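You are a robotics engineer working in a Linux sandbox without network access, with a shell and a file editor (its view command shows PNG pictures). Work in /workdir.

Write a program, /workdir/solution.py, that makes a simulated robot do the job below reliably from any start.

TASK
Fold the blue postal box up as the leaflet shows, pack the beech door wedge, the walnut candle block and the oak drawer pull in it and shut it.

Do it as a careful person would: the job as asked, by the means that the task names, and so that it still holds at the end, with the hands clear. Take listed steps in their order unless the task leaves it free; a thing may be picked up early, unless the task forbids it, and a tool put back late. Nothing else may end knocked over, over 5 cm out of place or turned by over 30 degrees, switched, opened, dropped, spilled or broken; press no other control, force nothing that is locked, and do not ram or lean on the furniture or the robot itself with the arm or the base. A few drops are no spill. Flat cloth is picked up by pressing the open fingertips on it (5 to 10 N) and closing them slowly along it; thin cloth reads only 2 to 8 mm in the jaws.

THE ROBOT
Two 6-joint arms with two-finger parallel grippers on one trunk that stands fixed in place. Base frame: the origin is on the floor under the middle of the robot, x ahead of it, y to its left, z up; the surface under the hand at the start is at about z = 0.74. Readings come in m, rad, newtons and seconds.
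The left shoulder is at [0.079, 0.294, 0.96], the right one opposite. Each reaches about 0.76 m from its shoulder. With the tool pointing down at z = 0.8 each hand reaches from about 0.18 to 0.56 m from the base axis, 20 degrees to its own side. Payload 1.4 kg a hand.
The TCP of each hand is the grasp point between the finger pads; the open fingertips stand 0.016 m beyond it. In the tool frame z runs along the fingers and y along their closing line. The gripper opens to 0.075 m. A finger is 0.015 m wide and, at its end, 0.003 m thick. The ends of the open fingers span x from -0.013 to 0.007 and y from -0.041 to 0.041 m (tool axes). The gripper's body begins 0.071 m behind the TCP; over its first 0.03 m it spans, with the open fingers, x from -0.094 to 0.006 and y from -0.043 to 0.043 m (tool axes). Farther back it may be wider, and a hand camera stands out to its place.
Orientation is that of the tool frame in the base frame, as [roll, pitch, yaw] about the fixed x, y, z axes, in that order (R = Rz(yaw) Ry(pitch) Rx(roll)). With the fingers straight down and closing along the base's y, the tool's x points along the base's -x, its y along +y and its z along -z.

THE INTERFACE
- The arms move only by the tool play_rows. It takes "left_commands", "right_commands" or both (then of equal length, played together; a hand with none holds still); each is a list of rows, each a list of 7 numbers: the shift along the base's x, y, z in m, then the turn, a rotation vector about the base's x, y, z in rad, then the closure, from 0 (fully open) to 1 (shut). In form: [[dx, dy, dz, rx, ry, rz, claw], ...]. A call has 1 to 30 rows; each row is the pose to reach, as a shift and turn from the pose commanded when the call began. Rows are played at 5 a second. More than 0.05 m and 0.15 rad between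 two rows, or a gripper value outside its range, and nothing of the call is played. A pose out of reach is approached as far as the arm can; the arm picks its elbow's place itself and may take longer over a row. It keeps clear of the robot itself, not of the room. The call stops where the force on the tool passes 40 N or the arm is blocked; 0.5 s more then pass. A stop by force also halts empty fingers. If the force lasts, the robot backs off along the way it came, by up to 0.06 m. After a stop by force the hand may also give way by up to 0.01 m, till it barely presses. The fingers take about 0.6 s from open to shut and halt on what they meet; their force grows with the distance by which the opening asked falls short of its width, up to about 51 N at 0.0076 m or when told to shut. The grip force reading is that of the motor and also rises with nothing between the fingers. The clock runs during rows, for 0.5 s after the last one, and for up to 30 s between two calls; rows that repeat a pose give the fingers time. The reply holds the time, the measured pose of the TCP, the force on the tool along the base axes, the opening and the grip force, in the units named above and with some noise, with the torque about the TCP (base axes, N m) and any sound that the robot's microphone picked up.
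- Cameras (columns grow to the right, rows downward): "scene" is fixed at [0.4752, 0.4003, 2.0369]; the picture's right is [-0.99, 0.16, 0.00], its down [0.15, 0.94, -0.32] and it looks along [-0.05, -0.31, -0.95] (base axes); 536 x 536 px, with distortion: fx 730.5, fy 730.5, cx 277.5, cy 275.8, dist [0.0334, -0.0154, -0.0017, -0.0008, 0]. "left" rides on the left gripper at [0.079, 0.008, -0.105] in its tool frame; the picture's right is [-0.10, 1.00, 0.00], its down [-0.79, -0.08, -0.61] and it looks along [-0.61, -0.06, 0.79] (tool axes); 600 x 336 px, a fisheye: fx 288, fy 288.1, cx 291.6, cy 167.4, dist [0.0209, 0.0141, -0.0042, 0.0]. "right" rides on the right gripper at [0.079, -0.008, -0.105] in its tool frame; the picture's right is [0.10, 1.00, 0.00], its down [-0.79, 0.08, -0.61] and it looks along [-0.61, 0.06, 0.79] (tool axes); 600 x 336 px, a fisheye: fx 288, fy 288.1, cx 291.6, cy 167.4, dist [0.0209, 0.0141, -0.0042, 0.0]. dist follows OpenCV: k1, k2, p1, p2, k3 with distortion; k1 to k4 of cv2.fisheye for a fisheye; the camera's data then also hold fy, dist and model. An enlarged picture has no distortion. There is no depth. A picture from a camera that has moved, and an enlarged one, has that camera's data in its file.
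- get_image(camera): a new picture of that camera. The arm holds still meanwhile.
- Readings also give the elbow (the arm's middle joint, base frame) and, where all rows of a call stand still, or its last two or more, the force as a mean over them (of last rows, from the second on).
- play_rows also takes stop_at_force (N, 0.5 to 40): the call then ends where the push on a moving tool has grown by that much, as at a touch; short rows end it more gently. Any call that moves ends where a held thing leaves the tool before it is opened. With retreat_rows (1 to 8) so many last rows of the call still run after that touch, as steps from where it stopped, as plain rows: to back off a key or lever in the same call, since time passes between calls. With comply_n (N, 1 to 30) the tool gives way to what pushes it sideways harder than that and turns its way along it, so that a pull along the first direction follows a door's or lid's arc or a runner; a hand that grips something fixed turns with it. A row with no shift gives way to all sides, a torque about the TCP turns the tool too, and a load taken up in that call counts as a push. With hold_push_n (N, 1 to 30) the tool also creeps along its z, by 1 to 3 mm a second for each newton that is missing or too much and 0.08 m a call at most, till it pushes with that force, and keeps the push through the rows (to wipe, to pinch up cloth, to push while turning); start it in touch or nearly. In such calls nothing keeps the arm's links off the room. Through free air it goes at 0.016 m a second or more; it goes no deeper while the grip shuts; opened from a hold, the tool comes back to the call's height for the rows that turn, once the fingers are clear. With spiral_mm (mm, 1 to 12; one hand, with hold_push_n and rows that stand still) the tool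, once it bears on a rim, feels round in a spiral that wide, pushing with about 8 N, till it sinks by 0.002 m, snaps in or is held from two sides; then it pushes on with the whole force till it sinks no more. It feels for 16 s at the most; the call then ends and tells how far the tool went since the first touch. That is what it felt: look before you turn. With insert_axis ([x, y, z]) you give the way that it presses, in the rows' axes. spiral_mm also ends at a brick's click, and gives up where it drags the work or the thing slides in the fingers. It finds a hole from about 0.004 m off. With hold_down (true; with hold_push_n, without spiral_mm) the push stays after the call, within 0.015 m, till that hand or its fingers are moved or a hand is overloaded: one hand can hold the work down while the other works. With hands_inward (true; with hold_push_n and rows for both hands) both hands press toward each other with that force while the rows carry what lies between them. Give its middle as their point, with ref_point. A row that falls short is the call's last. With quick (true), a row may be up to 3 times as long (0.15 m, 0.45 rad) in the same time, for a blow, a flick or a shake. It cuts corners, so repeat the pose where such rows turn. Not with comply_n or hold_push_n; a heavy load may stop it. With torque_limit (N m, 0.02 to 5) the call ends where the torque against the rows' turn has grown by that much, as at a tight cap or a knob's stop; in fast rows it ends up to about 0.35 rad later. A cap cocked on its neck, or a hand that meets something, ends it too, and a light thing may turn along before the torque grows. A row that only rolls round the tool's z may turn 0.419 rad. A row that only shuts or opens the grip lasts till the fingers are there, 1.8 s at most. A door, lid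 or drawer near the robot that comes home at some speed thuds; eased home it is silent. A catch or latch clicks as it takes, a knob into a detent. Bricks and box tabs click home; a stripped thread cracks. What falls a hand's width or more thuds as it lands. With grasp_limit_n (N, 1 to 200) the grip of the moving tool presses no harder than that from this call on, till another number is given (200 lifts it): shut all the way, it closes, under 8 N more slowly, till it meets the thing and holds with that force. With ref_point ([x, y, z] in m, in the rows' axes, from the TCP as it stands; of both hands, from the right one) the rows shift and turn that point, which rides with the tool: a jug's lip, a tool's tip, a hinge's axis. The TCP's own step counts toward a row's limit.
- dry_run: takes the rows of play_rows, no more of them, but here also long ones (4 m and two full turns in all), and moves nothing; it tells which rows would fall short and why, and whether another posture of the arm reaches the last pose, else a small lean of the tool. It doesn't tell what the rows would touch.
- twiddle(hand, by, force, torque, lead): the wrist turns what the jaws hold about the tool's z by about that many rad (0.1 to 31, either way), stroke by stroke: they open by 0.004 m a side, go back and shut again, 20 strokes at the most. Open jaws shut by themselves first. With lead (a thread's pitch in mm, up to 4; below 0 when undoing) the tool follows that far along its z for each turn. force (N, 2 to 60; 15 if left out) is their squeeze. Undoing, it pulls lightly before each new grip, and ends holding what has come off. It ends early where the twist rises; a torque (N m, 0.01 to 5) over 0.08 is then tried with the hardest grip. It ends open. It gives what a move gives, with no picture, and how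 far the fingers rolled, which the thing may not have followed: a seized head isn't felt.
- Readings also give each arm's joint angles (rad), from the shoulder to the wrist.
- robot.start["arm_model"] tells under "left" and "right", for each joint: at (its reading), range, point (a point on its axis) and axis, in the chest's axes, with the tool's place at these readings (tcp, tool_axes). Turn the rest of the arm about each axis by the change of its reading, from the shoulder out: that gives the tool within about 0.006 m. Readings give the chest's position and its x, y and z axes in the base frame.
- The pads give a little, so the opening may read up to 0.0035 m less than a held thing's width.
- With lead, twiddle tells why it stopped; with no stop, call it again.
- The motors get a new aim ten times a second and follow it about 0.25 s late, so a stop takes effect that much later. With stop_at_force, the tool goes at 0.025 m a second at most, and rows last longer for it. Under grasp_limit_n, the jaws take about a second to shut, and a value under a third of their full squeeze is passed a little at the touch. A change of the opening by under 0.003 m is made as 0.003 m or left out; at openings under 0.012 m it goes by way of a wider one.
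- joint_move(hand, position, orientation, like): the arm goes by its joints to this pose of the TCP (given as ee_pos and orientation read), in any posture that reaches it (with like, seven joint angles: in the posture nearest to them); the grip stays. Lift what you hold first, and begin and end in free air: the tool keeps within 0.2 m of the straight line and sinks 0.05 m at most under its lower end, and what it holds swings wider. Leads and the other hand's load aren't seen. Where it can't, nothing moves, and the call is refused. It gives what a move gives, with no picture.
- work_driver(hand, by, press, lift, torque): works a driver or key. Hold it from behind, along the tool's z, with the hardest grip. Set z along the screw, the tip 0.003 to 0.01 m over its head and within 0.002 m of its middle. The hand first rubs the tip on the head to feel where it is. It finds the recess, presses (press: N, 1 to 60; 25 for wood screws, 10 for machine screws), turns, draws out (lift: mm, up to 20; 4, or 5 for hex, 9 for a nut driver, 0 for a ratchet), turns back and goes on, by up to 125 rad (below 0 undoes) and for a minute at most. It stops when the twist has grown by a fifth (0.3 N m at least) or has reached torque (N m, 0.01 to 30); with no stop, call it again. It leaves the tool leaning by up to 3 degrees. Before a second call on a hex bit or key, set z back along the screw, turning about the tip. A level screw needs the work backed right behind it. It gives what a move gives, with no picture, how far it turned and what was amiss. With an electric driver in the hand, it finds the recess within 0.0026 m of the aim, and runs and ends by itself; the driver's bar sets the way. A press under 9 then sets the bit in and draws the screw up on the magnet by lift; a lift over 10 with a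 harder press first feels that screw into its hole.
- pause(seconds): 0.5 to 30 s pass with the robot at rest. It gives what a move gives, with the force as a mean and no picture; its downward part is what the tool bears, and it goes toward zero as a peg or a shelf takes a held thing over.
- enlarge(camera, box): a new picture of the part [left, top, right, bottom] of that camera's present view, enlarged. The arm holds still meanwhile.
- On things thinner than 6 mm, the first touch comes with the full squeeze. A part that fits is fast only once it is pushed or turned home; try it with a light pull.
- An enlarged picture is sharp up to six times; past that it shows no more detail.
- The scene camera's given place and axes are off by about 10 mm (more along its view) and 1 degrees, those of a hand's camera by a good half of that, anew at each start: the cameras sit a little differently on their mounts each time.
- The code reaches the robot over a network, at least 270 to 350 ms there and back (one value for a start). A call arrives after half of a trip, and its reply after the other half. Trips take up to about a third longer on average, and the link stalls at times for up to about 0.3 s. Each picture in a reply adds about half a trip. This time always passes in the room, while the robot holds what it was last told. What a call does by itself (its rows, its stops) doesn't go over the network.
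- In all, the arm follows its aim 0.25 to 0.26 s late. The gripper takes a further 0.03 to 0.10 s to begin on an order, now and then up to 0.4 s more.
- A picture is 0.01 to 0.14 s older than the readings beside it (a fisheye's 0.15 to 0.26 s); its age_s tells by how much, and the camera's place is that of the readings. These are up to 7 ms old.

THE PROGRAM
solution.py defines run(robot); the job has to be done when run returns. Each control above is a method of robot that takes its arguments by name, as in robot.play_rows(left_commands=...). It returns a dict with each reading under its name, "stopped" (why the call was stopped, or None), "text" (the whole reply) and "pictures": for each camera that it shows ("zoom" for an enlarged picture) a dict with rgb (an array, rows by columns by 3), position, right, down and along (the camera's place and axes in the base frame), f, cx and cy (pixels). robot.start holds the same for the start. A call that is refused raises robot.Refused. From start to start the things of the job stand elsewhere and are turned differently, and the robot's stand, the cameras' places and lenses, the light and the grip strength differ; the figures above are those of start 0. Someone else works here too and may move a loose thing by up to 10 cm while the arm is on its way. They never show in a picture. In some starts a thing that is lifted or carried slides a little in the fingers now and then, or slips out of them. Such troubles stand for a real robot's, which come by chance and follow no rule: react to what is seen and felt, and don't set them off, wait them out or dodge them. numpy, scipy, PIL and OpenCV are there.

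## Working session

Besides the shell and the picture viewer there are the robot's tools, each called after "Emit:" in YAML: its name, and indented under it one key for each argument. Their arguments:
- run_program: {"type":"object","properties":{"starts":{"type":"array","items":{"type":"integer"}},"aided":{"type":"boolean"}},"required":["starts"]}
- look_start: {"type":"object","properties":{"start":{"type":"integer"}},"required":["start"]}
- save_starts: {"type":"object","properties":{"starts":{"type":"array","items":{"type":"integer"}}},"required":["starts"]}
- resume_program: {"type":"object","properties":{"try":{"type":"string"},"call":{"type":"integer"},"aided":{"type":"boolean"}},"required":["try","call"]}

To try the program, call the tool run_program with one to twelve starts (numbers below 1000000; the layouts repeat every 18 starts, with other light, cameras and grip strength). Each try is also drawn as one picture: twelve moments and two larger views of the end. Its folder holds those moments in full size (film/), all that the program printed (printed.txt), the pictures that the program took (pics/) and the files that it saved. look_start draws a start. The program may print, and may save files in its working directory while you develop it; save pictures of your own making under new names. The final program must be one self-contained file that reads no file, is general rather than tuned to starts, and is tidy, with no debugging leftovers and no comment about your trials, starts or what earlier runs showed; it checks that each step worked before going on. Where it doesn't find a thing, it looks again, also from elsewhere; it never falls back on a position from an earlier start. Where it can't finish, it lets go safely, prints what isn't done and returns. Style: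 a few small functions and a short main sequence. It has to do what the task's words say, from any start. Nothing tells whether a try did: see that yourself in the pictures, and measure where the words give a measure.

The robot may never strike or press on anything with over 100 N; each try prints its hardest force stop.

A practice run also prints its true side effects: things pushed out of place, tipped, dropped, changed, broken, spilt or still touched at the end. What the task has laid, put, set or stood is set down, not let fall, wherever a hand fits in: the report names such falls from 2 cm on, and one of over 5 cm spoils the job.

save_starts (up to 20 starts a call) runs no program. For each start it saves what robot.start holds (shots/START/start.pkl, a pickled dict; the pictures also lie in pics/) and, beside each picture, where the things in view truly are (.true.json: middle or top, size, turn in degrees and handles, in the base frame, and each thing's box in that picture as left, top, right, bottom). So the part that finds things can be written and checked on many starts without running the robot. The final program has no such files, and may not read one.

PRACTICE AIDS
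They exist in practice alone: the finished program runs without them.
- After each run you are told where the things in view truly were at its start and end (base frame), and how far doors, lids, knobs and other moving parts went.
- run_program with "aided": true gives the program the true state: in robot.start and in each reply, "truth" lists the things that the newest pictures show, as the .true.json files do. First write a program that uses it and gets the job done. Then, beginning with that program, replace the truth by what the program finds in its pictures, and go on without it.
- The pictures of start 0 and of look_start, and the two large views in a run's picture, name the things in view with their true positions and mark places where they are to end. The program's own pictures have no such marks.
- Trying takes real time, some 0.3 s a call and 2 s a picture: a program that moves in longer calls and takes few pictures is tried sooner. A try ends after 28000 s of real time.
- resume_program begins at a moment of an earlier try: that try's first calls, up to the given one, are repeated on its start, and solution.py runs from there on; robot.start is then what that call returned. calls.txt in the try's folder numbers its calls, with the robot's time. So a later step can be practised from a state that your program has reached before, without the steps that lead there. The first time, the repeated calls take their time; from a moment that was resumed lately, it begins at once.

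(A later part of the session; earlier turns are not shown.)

```bash
cd /workdir && ls && wc -l src/* my/*.py && cat b.sh && cat src/a_base.py src/b_arm.py
```

```text
b.sh
build.sh
my
pics
runs
shots
solution.py
src
src_old
start0
   102 src/a_base.py
   147 src/b_arm.py
    60 src/c_cam.py
   108 src/d_box.py
   110 src/dev.py
   280 src/e_see.py
   138 src/f_move.py
    55 src/g_shape.py
   156 src/h_plan.py
   304 src/i_ops.py
   228 src/j_job.py
    21 my/an1.py
    23 my/an10.py
    14 my/an2.py
    14 my/an3.py
    16 my/an4.py
    29 my/an5.py
    15 my/an6.py
    24 my/an7.py
    17 my/an8.py
    18 my/an9.py
    18 my/blank.py
    19 my/cam.py
    25 my/e10.py
    17 my/e11.py
     6 my/e12.py
    15 my/e13.py
     7 my/e14.py
     6 my/e15.py
    11 my/e16.py
    17 my/e17.py
     3 my/e18.py
    23 my/e19.py
    37 my/e2.py
     4 my/e20.py
     6 my/e21.py
     8 my/e22.py
     4 my/e23.py
     6 my/e24.py
    45 my/e3.py
    26 my/e4.py
    27 my/e5.py
    26 my/e6.py
    11 my/e7.py
    33 my/e8.py
    22 my/e9.py
    13 my/ex1.py
    36 my/exp1.py
    30 my/fit.py
    43 my/kin.py
   132 my/lid.py
    99 my/lid_old.py
    15 my/m1.py
    29 my/mock.py
    52 my/nip.py
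    10 my/off.py
   112 my/pack.py
    13 my/t1.py
    14 my/t_items.py
    16 my/tab.py
   303 my/tmp.py
    17 my/top.py
    22 my/vv.py
     3 my/x.py
    10 my/z.py
  3270 total
#!/bin/bash
cd /workdir; cat my/x.py my/nip.py my/lid.py my/pack.py my/$1.py > my/tmp.py; ./build.sh my/tmp.py && if [ -n "$2" ]; then python3 my/mock.py $2; fi
from collections import namedtuple
from copy import copy

import cv2
import numpy as np
from scipy.ndimage import map_coordinates
from scipy.optimize import least_squares
from scipy.spatial.transform import Rotation

TABLE = 0.74
CARD = 0.003
TIP = 0.018                      # where the fingertips touch, beyond the TCP
JAW = 0.075
X, Y, Z = np.eye(3)
rad = np.radians


class Failed(Exception):
    """A step of the job can't be done."""


# ---------------------------------------------------------------- poses

def turn(vector):
    return Rotation.from_rotvec(vector).as_matrix()


def turn_of(R):
    return Rotation.from_matrix(R).as_rotvec()


def about(axis, angle):
    """Rotations about the x, y or z axis (0, 1, 2) by an array of angles."""
    i, j = (axis + 1) % 3, (axis + 2) % 3
    R = np.zeros(np.shape(angle) + (3, 3))
    R[..., axis, axis] = 1
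    R[..., i, i] = R[..., j, j] = np.cos(angle)
    R[..., j, i] = np.sin(angle)
    R[..., i, j] = -R[..., j, i]
    return R


def pose(R=np.eye(3), p=np.zeros(3)):
    R, p = np.asarray(R, float), np.asarray(p, float)
    T = np.zeros(np.broadcast_shapes(R.shape[:-2], p.shape[:-1]) + (4, 4))
    T[..., :3, :3], T[..., :3, 3], T[..., 3, 3] = R, p, 1
    return T


def small_pose(x):
    return pose(turn(x[3:6]), x[:3])


def flat_pose(x, y, yaw):
    return pose(about(2, yaw), np.stack([x, y, TABLE + 0 * x], -1))


def raised(T, height):
    return pose(p=height * Z) @ T


def backed(T, by):
    return T @ pose(p=-by * Z)


def apply(T, points):
    return np.asarray(points) @ np.swapaxes(T[..., :3, :3], -1, -2) + (T[..., None, :3, 3] if T.ndim > 2 else T[:3, 3])


def unit(v):
    return v / np.linalg.norm(v, axis=-1, keepdims=True)


def heading(angle):
    return np.stack([np.cos(angle), np.sin(angle), 0 * angle], -1)


def azimuth(v):
    return np.arctan2(v[..., 1], v[..., 0])


def wrap(angle):
    return (angle + np.pi) % (2 * np.pi) - np.pi


def upright(yaw):
    """Fingers down, with the camera's side of the hand toward the heading yaw."""
    return about(2, yaw) @ np.diag([1.0, -1.0, -1.0])


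def leaning(yaw, toward, lean):
    """As upright, with the hand's top leant toward a heading."""
    return about(2, toward) @ about(1, lean) @ upright(yaw - toward)


def wrench(push, R=np.eye(3)):
    """A force followed by a torque (none, if only a force is given), turned by R."""
    push = np.asarray(push, float)
    return np.concatenate([push[..., :3] @ R.T, push[..., 3:] @ R.T if push.shape[-1] > 3 else 0 * push], -1)


inv = np.linalg.inv


# ---------------------------------------------------------------- arms

JOINTS = [0, 1, 3, 4, 5, 6]
# Spread of an arm's unknowns: joint zeros, foot pose, camera pose, play and sag.
ARM_SPREAD = np.array([[.02, .03, .03, .04, .04, .04], [.007] * 3 + [.012] * 3,
                       [.005, .005, .01] + [.008] * 3, [.002] * 6, [1e-6, .01, .01, .01, .01, 1e-6]])
PLAY = -0.002
# In rad: each joint's friction, its growth with the load (N m), and the sag with that load.
FRICTION = np.array([[8.2, 8, 6, 11.5, 12, 12.7], [0, 2.1, 2.3, 4, 13, 0], [0, -0.4, -0.6, 0, 0, 0]]) / 1e3
STIFFNESS = np.array([80.0, 80, 80, 10, 10, 10])    # of the joints, N m / rad


class Arm:
    """One arm: its kinematics, their measured errors, and the friction of its joints."""
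    load = np.zeros((0, 4))      # balls that fill what the hand carries

    def __init__(self, start, side):
        model = start["arm_model"][side]
        point, axes = np.array(model["point"])[JOINTS], np.array(model["tool_axes"])
        self.side, self.sign = side, np.sign(model["axis"][0][2])
        self.range = np.array(model["range"])[JOINTS]
        self.q = np.array(model["at"])[JOINTS]
        self.foot = np.r_[point[0, :2], point[1, 2]] + start["chest position"]
        wrist = point[5] + axes[2] * (axes[2] @ (point[4] - point[5]))
        self.links = np.linalg.norm([np.r_[(point[1] - point[0])[:2], 0], point[2] - point[1],
                                     point[3] - point[2], wrist - point[3]], axis=1)
        self.crook = self.q[1] + self.q[2] - np.arccos(unit(point[3] - point[2])[2])
        self.reach = axes @ (model["tcp"] - wrist) + TIP * Z
        seen = camera_pose(start["pictures"][side])
        self.mount = inv(self.read(self.q)) @ seen
        self.error = np.zeros((5, 6))
        self.aim, self.goal = self.q.copy(), self.q.copy()
        self.way = np.zeros(6)
        self.claw, self.width, self.force, self.push = 0.0, JAW, np.zeros(3), np.zeros(6)

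    def skeleton(self, q):
        """Shoulder, elbow, forearm's end and wrist, and the tool's axes, for joint angles q."""
        swing = about(2, self.sign * q[..., 0])
        pitch = np.cumsum(q[..., 1:4], -1)
        angles = np.concatenate([np.full_like(q[..., :1], np.pi / 2), pitch - [0, self.crook, 0]], -1)
        bones = np.stack([np.sin(angles), 0 * angles, np.cos(angles)], -1) * self.links[:, None]
        R = (swing @ about(1, pitch[..., 2]) @ about(0, self.sign * (q[..., 4] - np.pi / 2))
             @ about(2, self.sign * q[..., 5]))
        return np.cumsum(bones, -2) @ np.swapaxes(swing, -1, -2) + self.foot, R

    def read(self, q):
        """The fingertips' pose as the motors have it."""
        points, R = self.skeleton(q)
        return pose(R, points[..., 3, :] + R @ self.reach)

    def bend(self, q, way, error):
        """How far the joints truly stand from their readings."""
        pitch = np.cumsum(q[..., 1:4], -1) - [0, self.crook, 0]
        lever = np.sin(pitch)
        load = np.stack([0 * q[..., 0], lever[..., 0] + lever[..., 1], lever[..., 1], lever[..., 2],
                         (q[..., 4] - np.pi / 2) * np.cos(pitch[..., 2]), 0 * q[..., 0]], -1)
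        return error[0] + (error[3] + PLAY) * way + error[4] * load

    def footing(self, error):
        return pose(p=self.foot) @ small_pose(error[1]) @ pose(p=-self.foot)

    def tip(self, q=None, way=None, error=None):
        """The fingertips' true pose."""
        q, way = (self.q, self.way) if q is None else (q, 0 if way is None else way)
        error = self.error if error is None else error
        return self.footing(error) @ self.read(q + self.bend(q, way, error))

    def camera(self):
        return self.tip() @ self.mount @ small_pose(self.error[2])

    def solve(self, T):
        """Joint readings for true fingertip poses, and how far inside their ranges they stay."""
        T = inv(self.footing(self.error)) @ T
        wrist = T[..., :3, 3] - T[..., :3, :3] @ self.reach - self.foot
        swing = azimuth(wrist)
        M = about(2, -swing) @ T[..., :3, :3]
        pitch = np.arctan2(M[..., 0, 2], M[..., 2, 2]) % (2 * np.pi)
        out, upper, fore, last = self.links
        r = np.hypot(wrist[..., 0], wrist[..., 1]) - out - last * np.sin(pitch)
        h = wrist[..., 2] - last * np.cos(pitch)
        cosine = (r * r + h * h - upper ** 2 - fore ** 2) / (2 * upper * fore)
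        elbow = np.arccos(np.clip(cosine, -1, 1))
        shoulder = np.arctan2(r, h) - np.arctan2(fore * np.sin(elbow), upper + fore * np.cos(elbow))
        q = np.stack([self.sign * swing, shoulder, elbow + self.crook, pitch - shoulder - elbow - self.crook,
                      np.pi / 2 - self.sign * np.arcsin(np.clip(M[..., 1, 2], -1, 1)),
                      self.sign * np.arctan2(M[..., 1, 0], M[..., 1, 1])], -1)
        q = q - self.bend(q - self.error[0], 0, self.error)
        return q, self.margin(q) - 5 * np.maximum(cosine - 1, 0)

    def margin(self, q):
        """How far joint angles stay inside their ranges, and from a stretched elbow."""
        inside = np.minimum(q - self.range[:, 0], self.range[:, 1] - q).min(-1)
        return np.minimum(inside, q[..., 2] - self.crook - 0.3)

    def strain(self, q, push):
        """How far the aims must lie beyond the joints for the fingertips to give a force and a torque."""
        T, nudged = self.read(q)[..., None, :, :], self.read(q[..., None, :] + 1e-5 * np.eye(6))
        spin = (nudged[..., :3, :3] @ np.swapaxes(T[..., :3, :3], -1, -2))[..., [2, 0, 1], [1, 2, 0]]
        levers = np.concatenate([nudged[..., :3, 3] - T[..., :3, 3], spin], -1) / 1e-5
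        return (levers * wrench(push)[..., None, :]).sum(-1) / STIFFNESS

    def lag(self, q, way):
        """How far the joints stay behind their aims: their friction grows with the weight they bear."""
        points, R = self.skeleton(q)
        out = heading(self.sign * q[0])
        shoulder, elbow, fore, wrist = points @ out
        hand = wrist + 0.07 * R[:, 2] @ out
        forearm = 9.8 * (hand - elbow) + 7.8 * (fore - elbow)
        load = np.array([0, forearm + 29.4 * (elbow - shoulder), forearm, 9.8 * (hand - fore),
                         0.7 * R[:, 2] @ np.cross(Z, out), 0])
        return way * (FRICTION[0] + FRICTION[1] * np.abs(load)) + FRICTION[2] * load

    def aims(self, path):
        """Motor aims that make the joints follow a path in spite of their friction."""
        at, aims = self.goal, []
        for q in path:
            moved = np.abs(q - at) > 0.0015
            self.way = np.where(moved, np.sign(q - at), self.way)
            at = np.where(moved, q, at)
            aims.append(q + self.lag(q, self.way) - (self.error[3] + PLAY) * self.way)
        return np.array(aims)

    def nudged(self, q):
        """Aims for a small correction of an arm that stands free."""
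        short = q - (self.error[3] + PLAY) * self.way - self.q
        way = np.where(np.abs(short) > 0.0025, np.sign(short), 0)
        back = self.q + 0.5 * short + 0.9 * self.lag(q, way)
        aim = np.where(way == 0, self.aim, np.where(way == self.way, self.aim + 0.9 * short, back))
        self.way = np.where(way == 0, self.way, way)
        return aim

    def rows(self, aims, claws):
        tcp = self.read(np.vstack([self.aim, aims])) @ pose(p=-TIP * Z)
        turns = turn_of(tcp[1:, :3, :3] @ tcp[0, :3, :3].T)
        return np.c_[tcp[1:, :3, 3] - tcp[0, :3, 3], turns, claws].tolist()

    def rest(self):
        """After a stop the motors aim at where the joints are."""
        self.aim, self.goal, self.push = self.q.copy(), self.q.copy(), np.zeros(6)

    def take(self, reply):
        if self.side + "_joint angles" in reply:
            self.q = np.array(reply[self.side + "_joint angles"])[JOINTS]
            self.width = reply[self.side + "_grip_width"]
            self.force = np.array(reply[self.side + "_force"])
```

```bash
cd /workdir && cat src/c_cam.py src/d_box.py
```

```text
# ---------------------------------------------------------------- cameras

def camera_pose(picture):
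    axes = np.array([picture["right"], picture["down"], picture["along"]]).T
    return pose(Rotation.from_matrix(axes).as_matrix(), picture["position"])


def project(picture, T, points):
    """Pixels of points for the picture's camera standing at T."""
    p = (points - T[:3, 3]) @ T[:3, :3]
    k, model = picture.get("dist"), picture.get("model")
    x, y = p[..., 0] / np.maximum(p[..., 2], 1e-3), p[..., 1] / np.maximum(p[..., 2], 1e-3)
    if model == "fisheye":
        r = np.hypot(p[..., 0], p[..., 1]) + 1e-12
        t = np.minimum(np.arctan2(r, p[..., 2]), 1.6)
        s = t * np.polyval([k[3], k[2], k[1], k[0], 1], t * t) / r
        x, y = p[..., 0] * s, p[..., 1] * s
    elif k is not None:
        r2 = np.minimum(x * x + y * y, 1.0)
        s = np.polyval([k[4], k[1], k[0], 1], r2)
        x, y = (x * s + 2 * k[2] * x * y + k[3] * (r2 + 2 * x * x),
                y * s + k[2] * (r2 + 2 * y * y) + 2 * k[3] * x * y)
    return np.stack([picture["f"] * x + picture["cx"], picture.get("fy", picture["f"]) * y + picture["cy"]], -1)


def sample(image, pixels):
    return map_coordinates(image, [pixels[..., 1], pixels[..., 0]], order=1, cval=np.nan)


def ramp(values, low, high):
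    return np.clip((values - low) / (high - low), 0, 1)


def blurred(image, by):
    return cv2.GaussianBlur(image, (0, 0), by)


class View:
    """A picture's colours, the true pose of its camera, and the doubt of that pose (m, rad)."""

    def __init__(self, picture, T, doubt=(0.002, 0.005)):
        self.picture, self.T, self.doubt = picture, T, doubt
        r, g, b = self.colours = cv2.split(blurred(picture["rgb"].astype(np.float32), 0.7))
        self.blue, self.hue = b - r, (b - r) / (b + r + 30)
        self.card = ramp(self.hue, 0.13, 0.22) - ramp(self.hue, -0.03, -0.1)      # 1 on blue, -1 on wood, 0 on grey
        self.yellow, self.brown = (g - b) / (g + b + 200), 100 * (r - g) / (g + 30) ** 2

    def read(self, image, points):
        return sample(image, project(self.picture, self.T, points))

    def grain(self, points):
        """The size of a pixel at some points."""
        return np.linalg.norm(points - self.T[:3, 3], axis=-1) / self.picture["f"]

    def across(self, points, along, outward):
        """The way out over edges, square to them and to the line of sight."""
        across = unit(np.cross(points - self.T[:3, 3], along))
        return across * np.sign((across * outward).sum(-1, keepdims=True))


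# ---------------------------------------------------------------- the box

def mirrored(half):
    return half + [(-u, v) for u, v in half[::-1]]


def box_panels():
    """Name: (parent, a point of the crease, outward direction, outline), flat, from the floor's middle.

    u runs across the blank and v toward the lid; the figures are in mm."""
    panels = {
        "floor": (None, (0, 0), (0, 1), mirrored([(86.5, -81.5), (86.5, 81.5)])),
        "front": ("floor", (0, -81.5), (0, -1), mirrored([(88, -132.3), (88, -81.5)])),
        "rim": ("front", (0, -132.3), (0, -1), mirrored([(84, -139.2), (84, -132.3)])),
        "inner": ("rim", (0, -139.2), (0, -1), mirrored([(80.9, -188.3), (83.7, -139.2)])),
        "back": ("floor", (0, 81.5), (0, 1), mirrored([(86.4, 81.5), (86.4, 132.5)])),
        "lid": ("back", (0, 132.5), (0, 1), mirrored([(82.5, 132.5), (82.5, 285.3)])),
        "flap": ("lid", (0, 285.3), (0, 1), mirrored([(77, 285.3), (65.5, 327.5)]))}
    ear = [(89.8, 78.5), (135.6, 78.5), (135.6, 118), (125.9, 137.3), (89.8, 137.3)]
    wing = [(82, 138.4), (89.5, 139.7), (98.5, 145.6), (106.5, 154), (116, 168.6), (124.6, 185.6),
            (124.6, 261.7), (82, 278)]
    for s, tag in ((1, "+"), (-1, "-")):
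        wall = [(86.5, -78.5), (137.4, -78.5), (137.4, 78.5), (86.5, 78.5)]
        panels["side" + tag] = ("floor", (86.5 * s, 0), (s, 0), [(u * s, v) for u, v in wall][::s])
        panels["wing" + tag] = ("lid", (82 * s, 0), (s, 0), [(u * s, v) for u, v in wing][::s])
        for e, end in ((1, "back ear"), (-1, "front ear")):
            panels[end + tag] = ("side" + tag, (0, 78.5 * e), (0, e), [(u * s, v * e) for u, v in ear][::s * e])
    return {name: (parent, np.r_[np.array(at) / 1e3, CARD / 2], np.r_[out, 0.0], np.array(outline) / 1e3)
            for name, (parent, at, out, outline) in panels.items()}


PANELS = box_panels()


class Box:
    """Where the box stands and how far each crease is folded."""

    def __init__(self, T, angles=None):
        self.T, self.angles = T, dict.fromkeys(PANELS, 0.0) | (angles or {})

    def frame(self, name):
        """Takes points of the flat blank's panel to where they are now."""
        parent, at, out, _ = PANELS[name]
        if parent is None:
            return self.T
        R = turn(np.cross(out, Z) * self.angles[name])
        return self.frame(parent) @ pose(R, at - R @ at)

    def frames(self):
        return np.array([self.frame(name) for name in PANELS])

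    def folded(self, angles):
        return Box(self.T, self.angles | angles)

    def crease(self, name):
        """The frame of a panel's crease in that of the box: x leads on into the unfolded panel, z to the inside."""
        parent, at, out, _ = PANELS[name]
        return inv(self.T) @ self.frame(parent) @ pose(np.c_[out, np.cross(Z, out), Z], at)

    def corners(self, names=PANELS):
        """Of these panels, in the box's frame."""
        local = Box(np.eye(4), self.angles)
        return np.vstack([apply(local.frame(n), np.c_[PANELS[n][3], 0 * PANELS[n][3][:, 0]]) for n in names])

    def blocks(self, names=PANELS):
        """Blocks round those of these panels that don't lie on the table."""
        blocks = [(self.frame(n), np.r_[PANELS[n][3].min(0), 0], np.r_[PANELS[n][3].max(0), CARD]) for n in names]
        return [(T, low, high) for T, low, high in blocks if T[2, 2] < 0.99 or T[2, 3] > TABLE + 0.01]


def depth(name):
    """How far a panel reaches from its crease."""
    _, at, out, outline = PANELS[name]
    return ((outline - at[:2]) @ out[:2]).max()


def family(name):
    """A panel and all that hang on it."""
    return [name] + [n for child, panel in PANELS.items() if panel[0] == name for n in family(child)]


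def edge_points(name, step=0.005):
    """Points round a flat panel, the outward direction at each, and whether the card is cut there."""
    outline, found = np.pad(PANELS[name][3], ((0, 0), (0, 1))), []
    creases = [panel[1:3] for other, panel in PANELS.items() if panel[0] and name in (other, panel[0])]
    for a, b in zip(outline, np.roll(outline, -1, 0)):
        count, along = int((np.linalg.norm(b - a) - 0.001) / step), unit(b - a)
        cut = not any(abs((a - at) @ out) + abs((b - at) @ out) < 0.002 for at, out in creases)
        for p in (a + b) / 2 + np.outer(np.arange(count) - (count - 1) / 2, along * step):
            if not (p[1] < -0.188 and 0.028 < abs(p[0]) < 0.067):       # the tabs stand out here
                found.append(np.r_[p, np.cross(along, Z), cut])
    return np.array(found)


def bounds(name):
    """The half planes whose common part is a flat panel."""
    outline = PANELS[name][3]
    normals = unit(np.roll(outline, -1, 0) - outline)[:, ::-1] * [1, -1]
    return np.resize(np.c_[normals, (normals * outline).sum(1)], (8, 3))


NAMES = list(PANELS)
EDGES = np.vstack([edge_points(name) for name in NAMES])
OWNERS = np.concatenate([[k] * len(edge_points(name)) for k, name in enumerate(NAMES)])
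BOUNDS = np.array([bounds(name) for name in NAMES])
MOVES = np.array([[name in family(crease) for crease in NAMES[1:]] for name in NAMES])
```

```bash
cd /workdir && cat src/e_see.py
```

```text
# ---------------------------------------------------------------- finding things on the table

TABLE_MIDDLE, TABLE_SPAN = np.array([0.52, 0, 0]), np.array([0.42, 0.66, np.pi])


def grid(span, step):
    return np.stack(np.meshgrid(*[d * np.arange(-round(s / d), round(s / d) + 1) for s, d in zip(span, step)]), -1).reshape(-1, 3)


def search(score, places, step, rounds=4, keep=6):
    """The place (x, y, yaw) with the best score, sought on ever finer grids round the best of some places."""
    for k in range(1, rounds + 2):
        scores = np.concatenate([score(flat_pose(*part.T)) for part in np.array_split(places, len(places) // 4000 + 1)])
        best = places[np.argsort(-scores)[:keep]]
        places = np.unique((best[:, None] + grid(np.ones(3), np.ones(3)) * step / 2 ** k).reshape(-1, 3).round(5), axis=0)
    return flat_pose(*best[0]), scores.max()


def place_of(T):
    return np.r_[T[:2, 3], azimuth(T[:3, 0])]


def find_box(views, box, middle=TABLE_MIDDLE, span=TABLE_SPAN):
    """Where a box folded like this one covers the most blue and the least wood."""
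    flat = np.stack(np.meshgrid(np.arange(-0.13, 0.14, 0.026), np.arange(-0.18, 0.33, 0.025), 0), -1).reshape(-1, 3)
    points = np.vstack([apply(inv(box.T) @ T, flat[(flat[:, :2] @ sides[:, :2].T < sides[:, 2]).all(1)])
                        for T, sides in zip(box.frames(), BOUNDS)])

    def score(T):
        return sum(np.nansum(view.read(view.card, apply(T, points)), -1) for view in views) / len(points)
    step = np.array([0.03, 0.03, rad(12)])
    T, share = search(score, middle + grid(span, step), step)
    return Box(T, box.angles) if share > 0.2 else None


LEAFLET_FACE = pose(about(0, -rad(30)))
DRAWINGS = np.array([[x, 0, z] for z in (0.14, 0.225) for x in (-0.152, -0.051, 0.051, 0.152)] + [[-0.101, 0, 0.05], [0.101, 0, 0.05]])


def find_leaflet(view):
    """The block that the leaflet's stand fills, found by the bluish drawings on its face."""
    drawings = apply(LEAFLET_FACE, DRAWINGS)
    paper = apply(LEAFLET_FACE, DRAWINGS[:, None] + [[-0.04, 0, 0.038], [0.04, 0, 0.038], [-0.048, 0, -0.035], [0.048, 0, -0.035]])
    hue = blurred(view.hue, 0.008 / view.grain(flat_pose(*TABLE_MIDDLE)[:3, 3]))

    def score(T):
        around = view.read(hue, apply(T, paper.reshape(-1, 3))).reshape(len(T), -1, 4)
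        stands_out = view.read(hue, apply(T, drawings)) - np.sort(around, -1)[..., 2]
        return np.nansum(stands_out.clip(-0.05, [0.12] * 8 + [0.4] * 2), -1)
    step = np.array([0.025, 0.025, rad(8)])
    places = TABLE_MIDDLE + grid(TABLE_SPAN + [0.06, 0.1, 0], step) + 0.15 * X
    facing = ((view.T[:3, 3] - flat_pose(*places.T)[:, :3, 3]) * (flat_pose(*places.T) @ LEAFLET_FACE)[:, :3, 1]).sum(1) < 0
    T, match = search(score, places[facing], step, keep=20)
    log("leaflet", place_of(T), match)
    return (T @ LEAFLET_FACE, np.array([-0.215, 0, 0]), np.array([0.215, 0.17, 0.305])) if match > 0.5 else None


SIZES = {"beech": (0.1, 0.032, 0.028), "walnut": (0.054, 0.054, 0.028), "oak": (0.1, 0.022, 0.028)}
CUBE = np.array([[x, y, z] for x in (-0.5, 0.5) for y in (-0.5, 0.5) for z in (0, 1)])
CUBE_EDGES = np.array([(a, a + d) for a in range(8) for d in (1, 2, 4) if not a & d])


def item_corners(name):
    corners = CUBE * SIZES[name]
    if name == "beech":
        corners[[5, 7], 2] = 0.005
    if name == "oak":
        corners[::2, 2] = 0.013
    return corners


def item_match(view, name, T):
    """How well an item's outline at poses T parts its colour from the ground: 1 at the best."""
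    corners = apply(T, item_corners(name))
    a, b = corners[:, CUBE_EDGES[:, 0]], corners[:, CUBE_EDGES[:, 1]]
    across = np.cross(a - view.T[:3, 3], b - view.T[:3, 3])
    sides = across @ np.swapaxes(corners - view.T[:3, 3], 1, 2)
    outward = (sides.max(-1) < 1e-9) * 1.0 - (sides.min(-1) > -1e-9)
    length = np.linalg.norm(across, axis=-1) * np.abs(outward)
    order = np.argsort(-length)[:, :7, None]
    a, b, across = (np.take_along_axis(v, order, 1)[:, :, None] for v in (a, b, unit(across) * outward[..., None]))
    points = a + (b - a) * np.linspace(0.12, 0.88, 5)[:, None]
    across = across * np.maximum(1.3 * view.grain(points), 0.0015)[..., None]
    image = view.brown if name == "walnut" else view.yellow
    inner, outer = view.read(image, points - across), view.read(image, points + across).clip(0)
    step = np.tanh(4 * (inner - outer) / (np.abs(inner) + outer + 0.03))
    length = np.take_along_axis(length, order[..., 0], 1)
    return (np.nan_to_num(step).mean(-1) * length).sum(-1) / length.sum(-1)


def fit_item(views, name, middle, span):
    """The pose within a span of some place at which an item matches the views best, and its match in each."""
    step = np.array([0.006, 0.006, rad(12)])
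    places = middle + grid(np.minimum(span, [1, 1, np.pi / {"beech": 1, "oak": 2, "walnut": 4}[name]]), step)
    T, _ = search(lambda T: sum(item_match(view, name, T) for view in views), places, step, 3, 20)
    return T, [item_match(view, name, T[None])[0] for view in views]


def like_wood(name, lighter, redder, yellower):
    """How like an item's wood a colour is that differs so much from the bench round it, in logarithms."""
    if name == "walnut":
        return ramp(lighter, -0.25, -0.5) * ramp(redder, 0, 0.08)
    if name == "oak":
        return ramp(lighter, -0.9, -0.5) * ramp(yellower, 0.2, 0.35)
    return ramp(lighter, 0.08, 0.25) * ramp(yellower - 0.4 * redder, 0, 0.06) * ramp(yellower + 0.5 * redder, 0.42, 0.3)


def spot_item(view, name):
    """The pose of an item on the bench, or None."""
    x, y = np.meshgrid(*[np.arange(m - s, m + s, 0.004) for m, s in zip(TABLE_MIDDLE[:2], TABLE_SPAN + 0.06)])
    top = np.stack([x, y, TABLE + 0.02 + 0 * x], -1)
    r, g, b = (np.log(np.nan_to_num(view.read(colour, top)) + 2) for colour in view.colours)
    tones = np.stack([g, r - g, g - b], -1)
    bench = (np.abs(r - g - 0.18) < 0.12) & (np.abs(g - b - 0.21) < 0.13) & (np.abs(r - 2 * g + b + 0.02) < 0.1)
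    bench = np.float32(bench & (g > np.median(g[bench]) - 0.45))
    share = blurred(bench, 12)
    ground = blurred(tones * bench[..., None], 12) / (share[..., None] + 1e-6)
    alike = like_wood(name, *cv2.split(tones - ground)) * (b < r - 0.2)
    likely = (blurred(alike, 3) - 1.6 * blurred(alike, 14)) * ramp(share, 0.15, 0.45)
    found = []
    for _ in range(3):
        spot, strength = top[np.unravel_index(likely.argmax(), likely.shape)], likely.max()
        likely[np.linalg.norm(top - spot, axis=-1) < 0.07] = 0
        T, (match,) = fit_item([view], name, spot * [1, 1, 0], [0.024, 0.024, np.pi])
        found.append((strength * match, T))
    log("item", name, np.round([f[0] for f in found], 2))
    score, T = max(found, key=lambda f: f[0])
    return T if score > 0.1 else None


# ---------------------------------------------------------------- following the box

def outline(view, box, names):
    """Points of these panels' edges where a view should show blue card end: their places, the way out, their panels."""
    frames = box.frames()
    eye = apply(inv(frames), view.T[None, :3, 3])[:, 0]
    face = CARD * (eye[:, 2] > CARD / 2)
    picked = np.isin(OWNERS, [NAMES.index(name) for name in names])
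    edges, owners = EDGES[picked], OWNERS[picked]
    T = frames[owners]
    points = apply(T, np.c_[edges[:, :2], face[owners]][:, None])[:, 0]
    outward = (T[:, :3, :3] @ edges[:, 3:6, None])[..., 0]
    across = view.across(points, np.cross(T[:, :3, 2], outward), outward)
    grain, sight = view.grain(points), view.T[:3, 3] - points

    def card_behind(aside):
        """How far behind each point the line of sight a little beside it first meets card."""
        rays = apply(inv(frames), points + aside * grain[:, None] * across) - eye[:, None]
        share = (face - eye[:, 2])[:, None] / (rays[..., 2] + 1e-12)
        met = (((eye[:, None] + share[..., None] * rays)[..., :2] @ np.swapaxes(BOUNDS[..., :2], 1, 2)) < BOUNDS[:, None, :, 2]).all(-1)
        return (np.where(met & (share > 0), share, np.inf).min(0) - 1) * np.linalg.norm(sight, axis=1)
    inside, outside = card_behind(-2.5), card_behind(2.5)
    strip = edges[:, 6] * CARD * (outward * unit(sight)).sum(1) / grain
    clear = (inside > -0.008) & np.isfinite(inside) & (np.isinf(outside) | (outside > 0.008) & (strip > 2))
    clear &= np.isfinite(view.read(view.hue, points))
    return points[clear], across[clear] * grain[clear, None], owners[clear]


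def blue_ends(view, points, across, reach):
    """How many pixels beyond each point the blue ends; nan where it doesn't within reach."""
    steps = np.arange(-reach - 3, reach + 3.01, 0.5)
    pixels = project(view.picture, view.T, points[:, None] + across[:, None] * steps[:, None])
    blue, hue = sample(view.blue, pixels), sample(view.hue, pixels)
    before, fall, after = (blue[:, k:k - 12] - blue[:, k + 4:k - 8] for k in (3, 4, 5))
    ends = (hue[:, 1:-11] > 0.14) & (np.minimum(hue[:, 9:-3], hue[:, 11:-1]) < -0.02) & (fall > 6) & (fall >= before) & (fall > after)
    offsets = np.where(ends, steps[6:-6] + 0.25 * (before - after) / np.minimum(before - 2 * fall + after, -1e-6), np.inf)
    nearest = offsets[np.arange(len(points)), np.abs(offsets).argmin(1)]
    return np.where(np.isfinite(nearest), nearest, np.nan)


def fit_box(views, box, spread, reaches, names=NAMES):
    """Moves the box (x, y, yaw), its creases and the cameras, each by about its spread, till edges and pictures agree.

    Gives the box, the views, the covariance of all these figures, and each edge point's panel and misfit."""
    spread = np.r_[spread, np.repeat([view.doubt for view in views], 3)]
    x, seen, now = np.zeros(len(spread)), [copy(view) for view in views], box
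    for reach in reaches:
        creases = np.array([now.T @ now.crease(name) for name in NAMES[1:]])
        rows, offsets, panels = [], [], []
        for k, view in enumerate(seen):
            points, across, owners = outline(view, now, names)
            pull, cameras = across / (across ** 2).sum(1, keepdims=True), np.zeros((len(points), len(views), 6))
            cameras[:, k] = -np.c_[pull, np.cross(points - view.T[:3, 3], pull)]
            folds = -(np.cross(points[:, None] - creases[:, :3, 3], pull[:, None]) * creases[:, :3, 1]).sum(-1) * MOVES[owners]
            rows.append(np.c_[pull[:, :2], np.cross(points - now.T[:3, 3], pull)[:, 2], folds, cameras.reshape(-1, 6 * len(views))])
            offsets.append(blue_ends(view, points, across, reach))
            panels.append(owners)
        rows, offsets = np.vstack(rows), np.concatenate(offsets)
        misfit = offsets
        for _ in range(5):
            weights = np.nan_to_num(1 / (1 + (4 * misfit / reach) ** 2)) / max(1, reach / 3) ** 2
            doubt = inv((rows.T * weights) @ rows + np.diag(spread ** -2.0))
            change = doubt @ ((rows.T * weights) @ np.nan_to_num(offsets) - x / spread ** 2)
            misfit = offsets - rows @ change
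        x += change
        now = Box(flat_pose(*place_of(box.T) + x[:3]), {name: box.angles[name] + by for name, by in zip(NAMES[1:], x[3:])})
        for view, first, by in zip(seen, views, x[2 + len(NAMES):].reshape(-1, 6)):
            view.T = pose(turn(by[3:]) @ first.T[:3, :3], first.T[:3, 3] + by[:3])
    return now, seen, doubt, np.concatenate(panels), misfit


def sight_blank(view, blank):
    """The true pose of a camera that sees the flat blank, and the root of its certainty; None if nothing fits."""
    rough = find_box([view], blank, place_of(blank.T), [0.06, 0.06, rad(12)])
    if rough is None:
        return None
    _, (seen,), doubt, _, misfit = fit_box([view], rough, np.full(2 + len(NAMES), 1e-6), (24, 16, 10, 6, 4, 3, 2))
    log("sight", len(misfit), (np.abs(misfit) < 1).sum(), np.nanmedian(np.abs(misfit)))
    if (np.abs(misfit) < 1).sum() < 50 or np.nanmedian(np.abs(misfit)) > 0.4:
        return None
    axes = np.kron(np.eye(2), seen.T[:3, :3])
    doubt = axes.T @ doubt[-6:, -6:] @ axes * 0.5 + np.diag(np.repeat([0.0005, 0.002], 3) ** 2)
    return blank.T @ inv(rough.T) @ seen.T, np.linalg.cholesky(inv(doubt)).T


def edge_match(views, box, names):
    """How many points of these panels' edges the views bear out, less some for those they speak against."""
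    total = 0
    for view in views:
        points, across, _ = outline(view, box, names)
        inside, outside = (view.read(view.card, points + side * across) for side in (-3, 2))
        against = (inside < -0.5) | (outside > 0.5)
        total += np.where(np.isnan(off := blue_ends(view, points, across, 2)), -0.4 * against, 1 - (off / 3) ** 2).sum()
    return total


def track(views, box, unsure):
    """The box as the views show it, and the share of its edges that fit; some angles are only known to lie in a range."""
    still = [name for name in NAMES if not any(name in family(other) for other in unsure)]
    spread = np.r_[0.015, 0.015, 0.08, [rad(4 if abs(box.angles[name]) > 0.08 or name in unsure else 0.7) for name in NAMES[1:]]]
    now, seen = fit_box(views, box, np.r_[spread[:3], spread[3:] / 3], (24, 14, 8, 5), still)[:2]
    for name, (low, high) in unsure.items():
        angles = np.arange(low, high, 0.0012 / min(depth(name) * len(family(name)), 0.1))
        matches = [edge_match(seen, now.folded({name: angle}), family(name)) for angle in angles]
        now = now.folded({name: angles[np.argmax(matches - 2 * np.abs(angles - box.angles[name]))]})
    now, _, _, panels, misfit = fit_box(views, now, spread, (8, 5, 3, 2))
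    return now, (np.abs(misfit) < 1.5).sum() / (len(misfit) + 30)


# ---------------------------------------------------------------- measuring the arms

FINGER_ENDS = np.array([[0.0055, -0.0385, -0.002], [0.0055, 0.0385, -0.002]])


def fingertip_pixels(arm, pictures):
    """The open fingers' grey ends, which stay put while blue card and wood move behind them."""
    colour = np.percentile([np.abs(p["rgb"][..., 2] - p["rgb"][..., 0].astype(float)) for p in pictures], 70, axis=0)
    ends = []
    for x, y in project(pictures[0], arm.mount, FINGER_ENDS).astype(int):
        patch = cv2.resize(colour[y - 30:y + 40, x - 35:x + 35], None, fx=4, fy=4, interpolation=cv2.INTER_CUBIC)
        _, labels, stats, _ = cv2.connectedComponentsWithStats(np.uint8(patch < np.percentile(patch, 60) / 2))
        rows, columns = np.nonzero(labels == 1 + stats[1:, 4].argmax())
        top = rows < rows.min() + 6
        ends.append([x - 35 + (columns[top].mean() + 0.5) / 4 - 0.5, y - 30 + rows.min() / 4 - 0.5])
    return np.array(ends)


def fit_arms(sights, ends, blank):
    """Sets the arms' errors so that all their views of the blank agree; gives the blank's pose and the mean misfit."""
    arms = list(ends)

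    def misfit(x):
        seen_from = inv(flat_pose(*x[:3]))
        out = [x[3:], (x[:3] - blank) / [0.04, 0.04, 0.05]]
        for arm, error in zip(arms, x[3:].reshape(-1, 5, 6) * ARM_SPREAD):
            q, way, seen, root = (np.array(column) for column in zip(*sights[arm]))
            mount = arm.mount @ small_pose(error[2])
            off = inv(seen) @ seen_from @ arm.tip(q, way, error) @ mount
            out.append((root @ np.c_[off[:, :3, 3], turn_of(off[:, :3, :3])][..., None]).ravel())
            picture, pixels = ends[arm]
            out.append((project(picture, mount, FINGER_ENDS) - pixels).ravel() / 0.4)
        return np.concatenate(out)
    fit = least_squares(misfit, np.r_[blank, np.zeros(30 * len(arms))], loss="soft_l1", f_scale=2.5, max_nfev=25,
                        x_scale=np.r_[0.01, 0.01, 0.02, np.ones(30 * len(arms))])
    for arm, error in zip(arms, fit.x[3:].reshape(-1, 5, 6) * ARM_SPREAD):
        arm.error = error
    log("fit", fit.cost, len(fit.fun), fit.x[:3], np.abs(fit.fun).max())
    return flat_pose(*fit.x[:3]), fit.cost / len(fit.fun)
```

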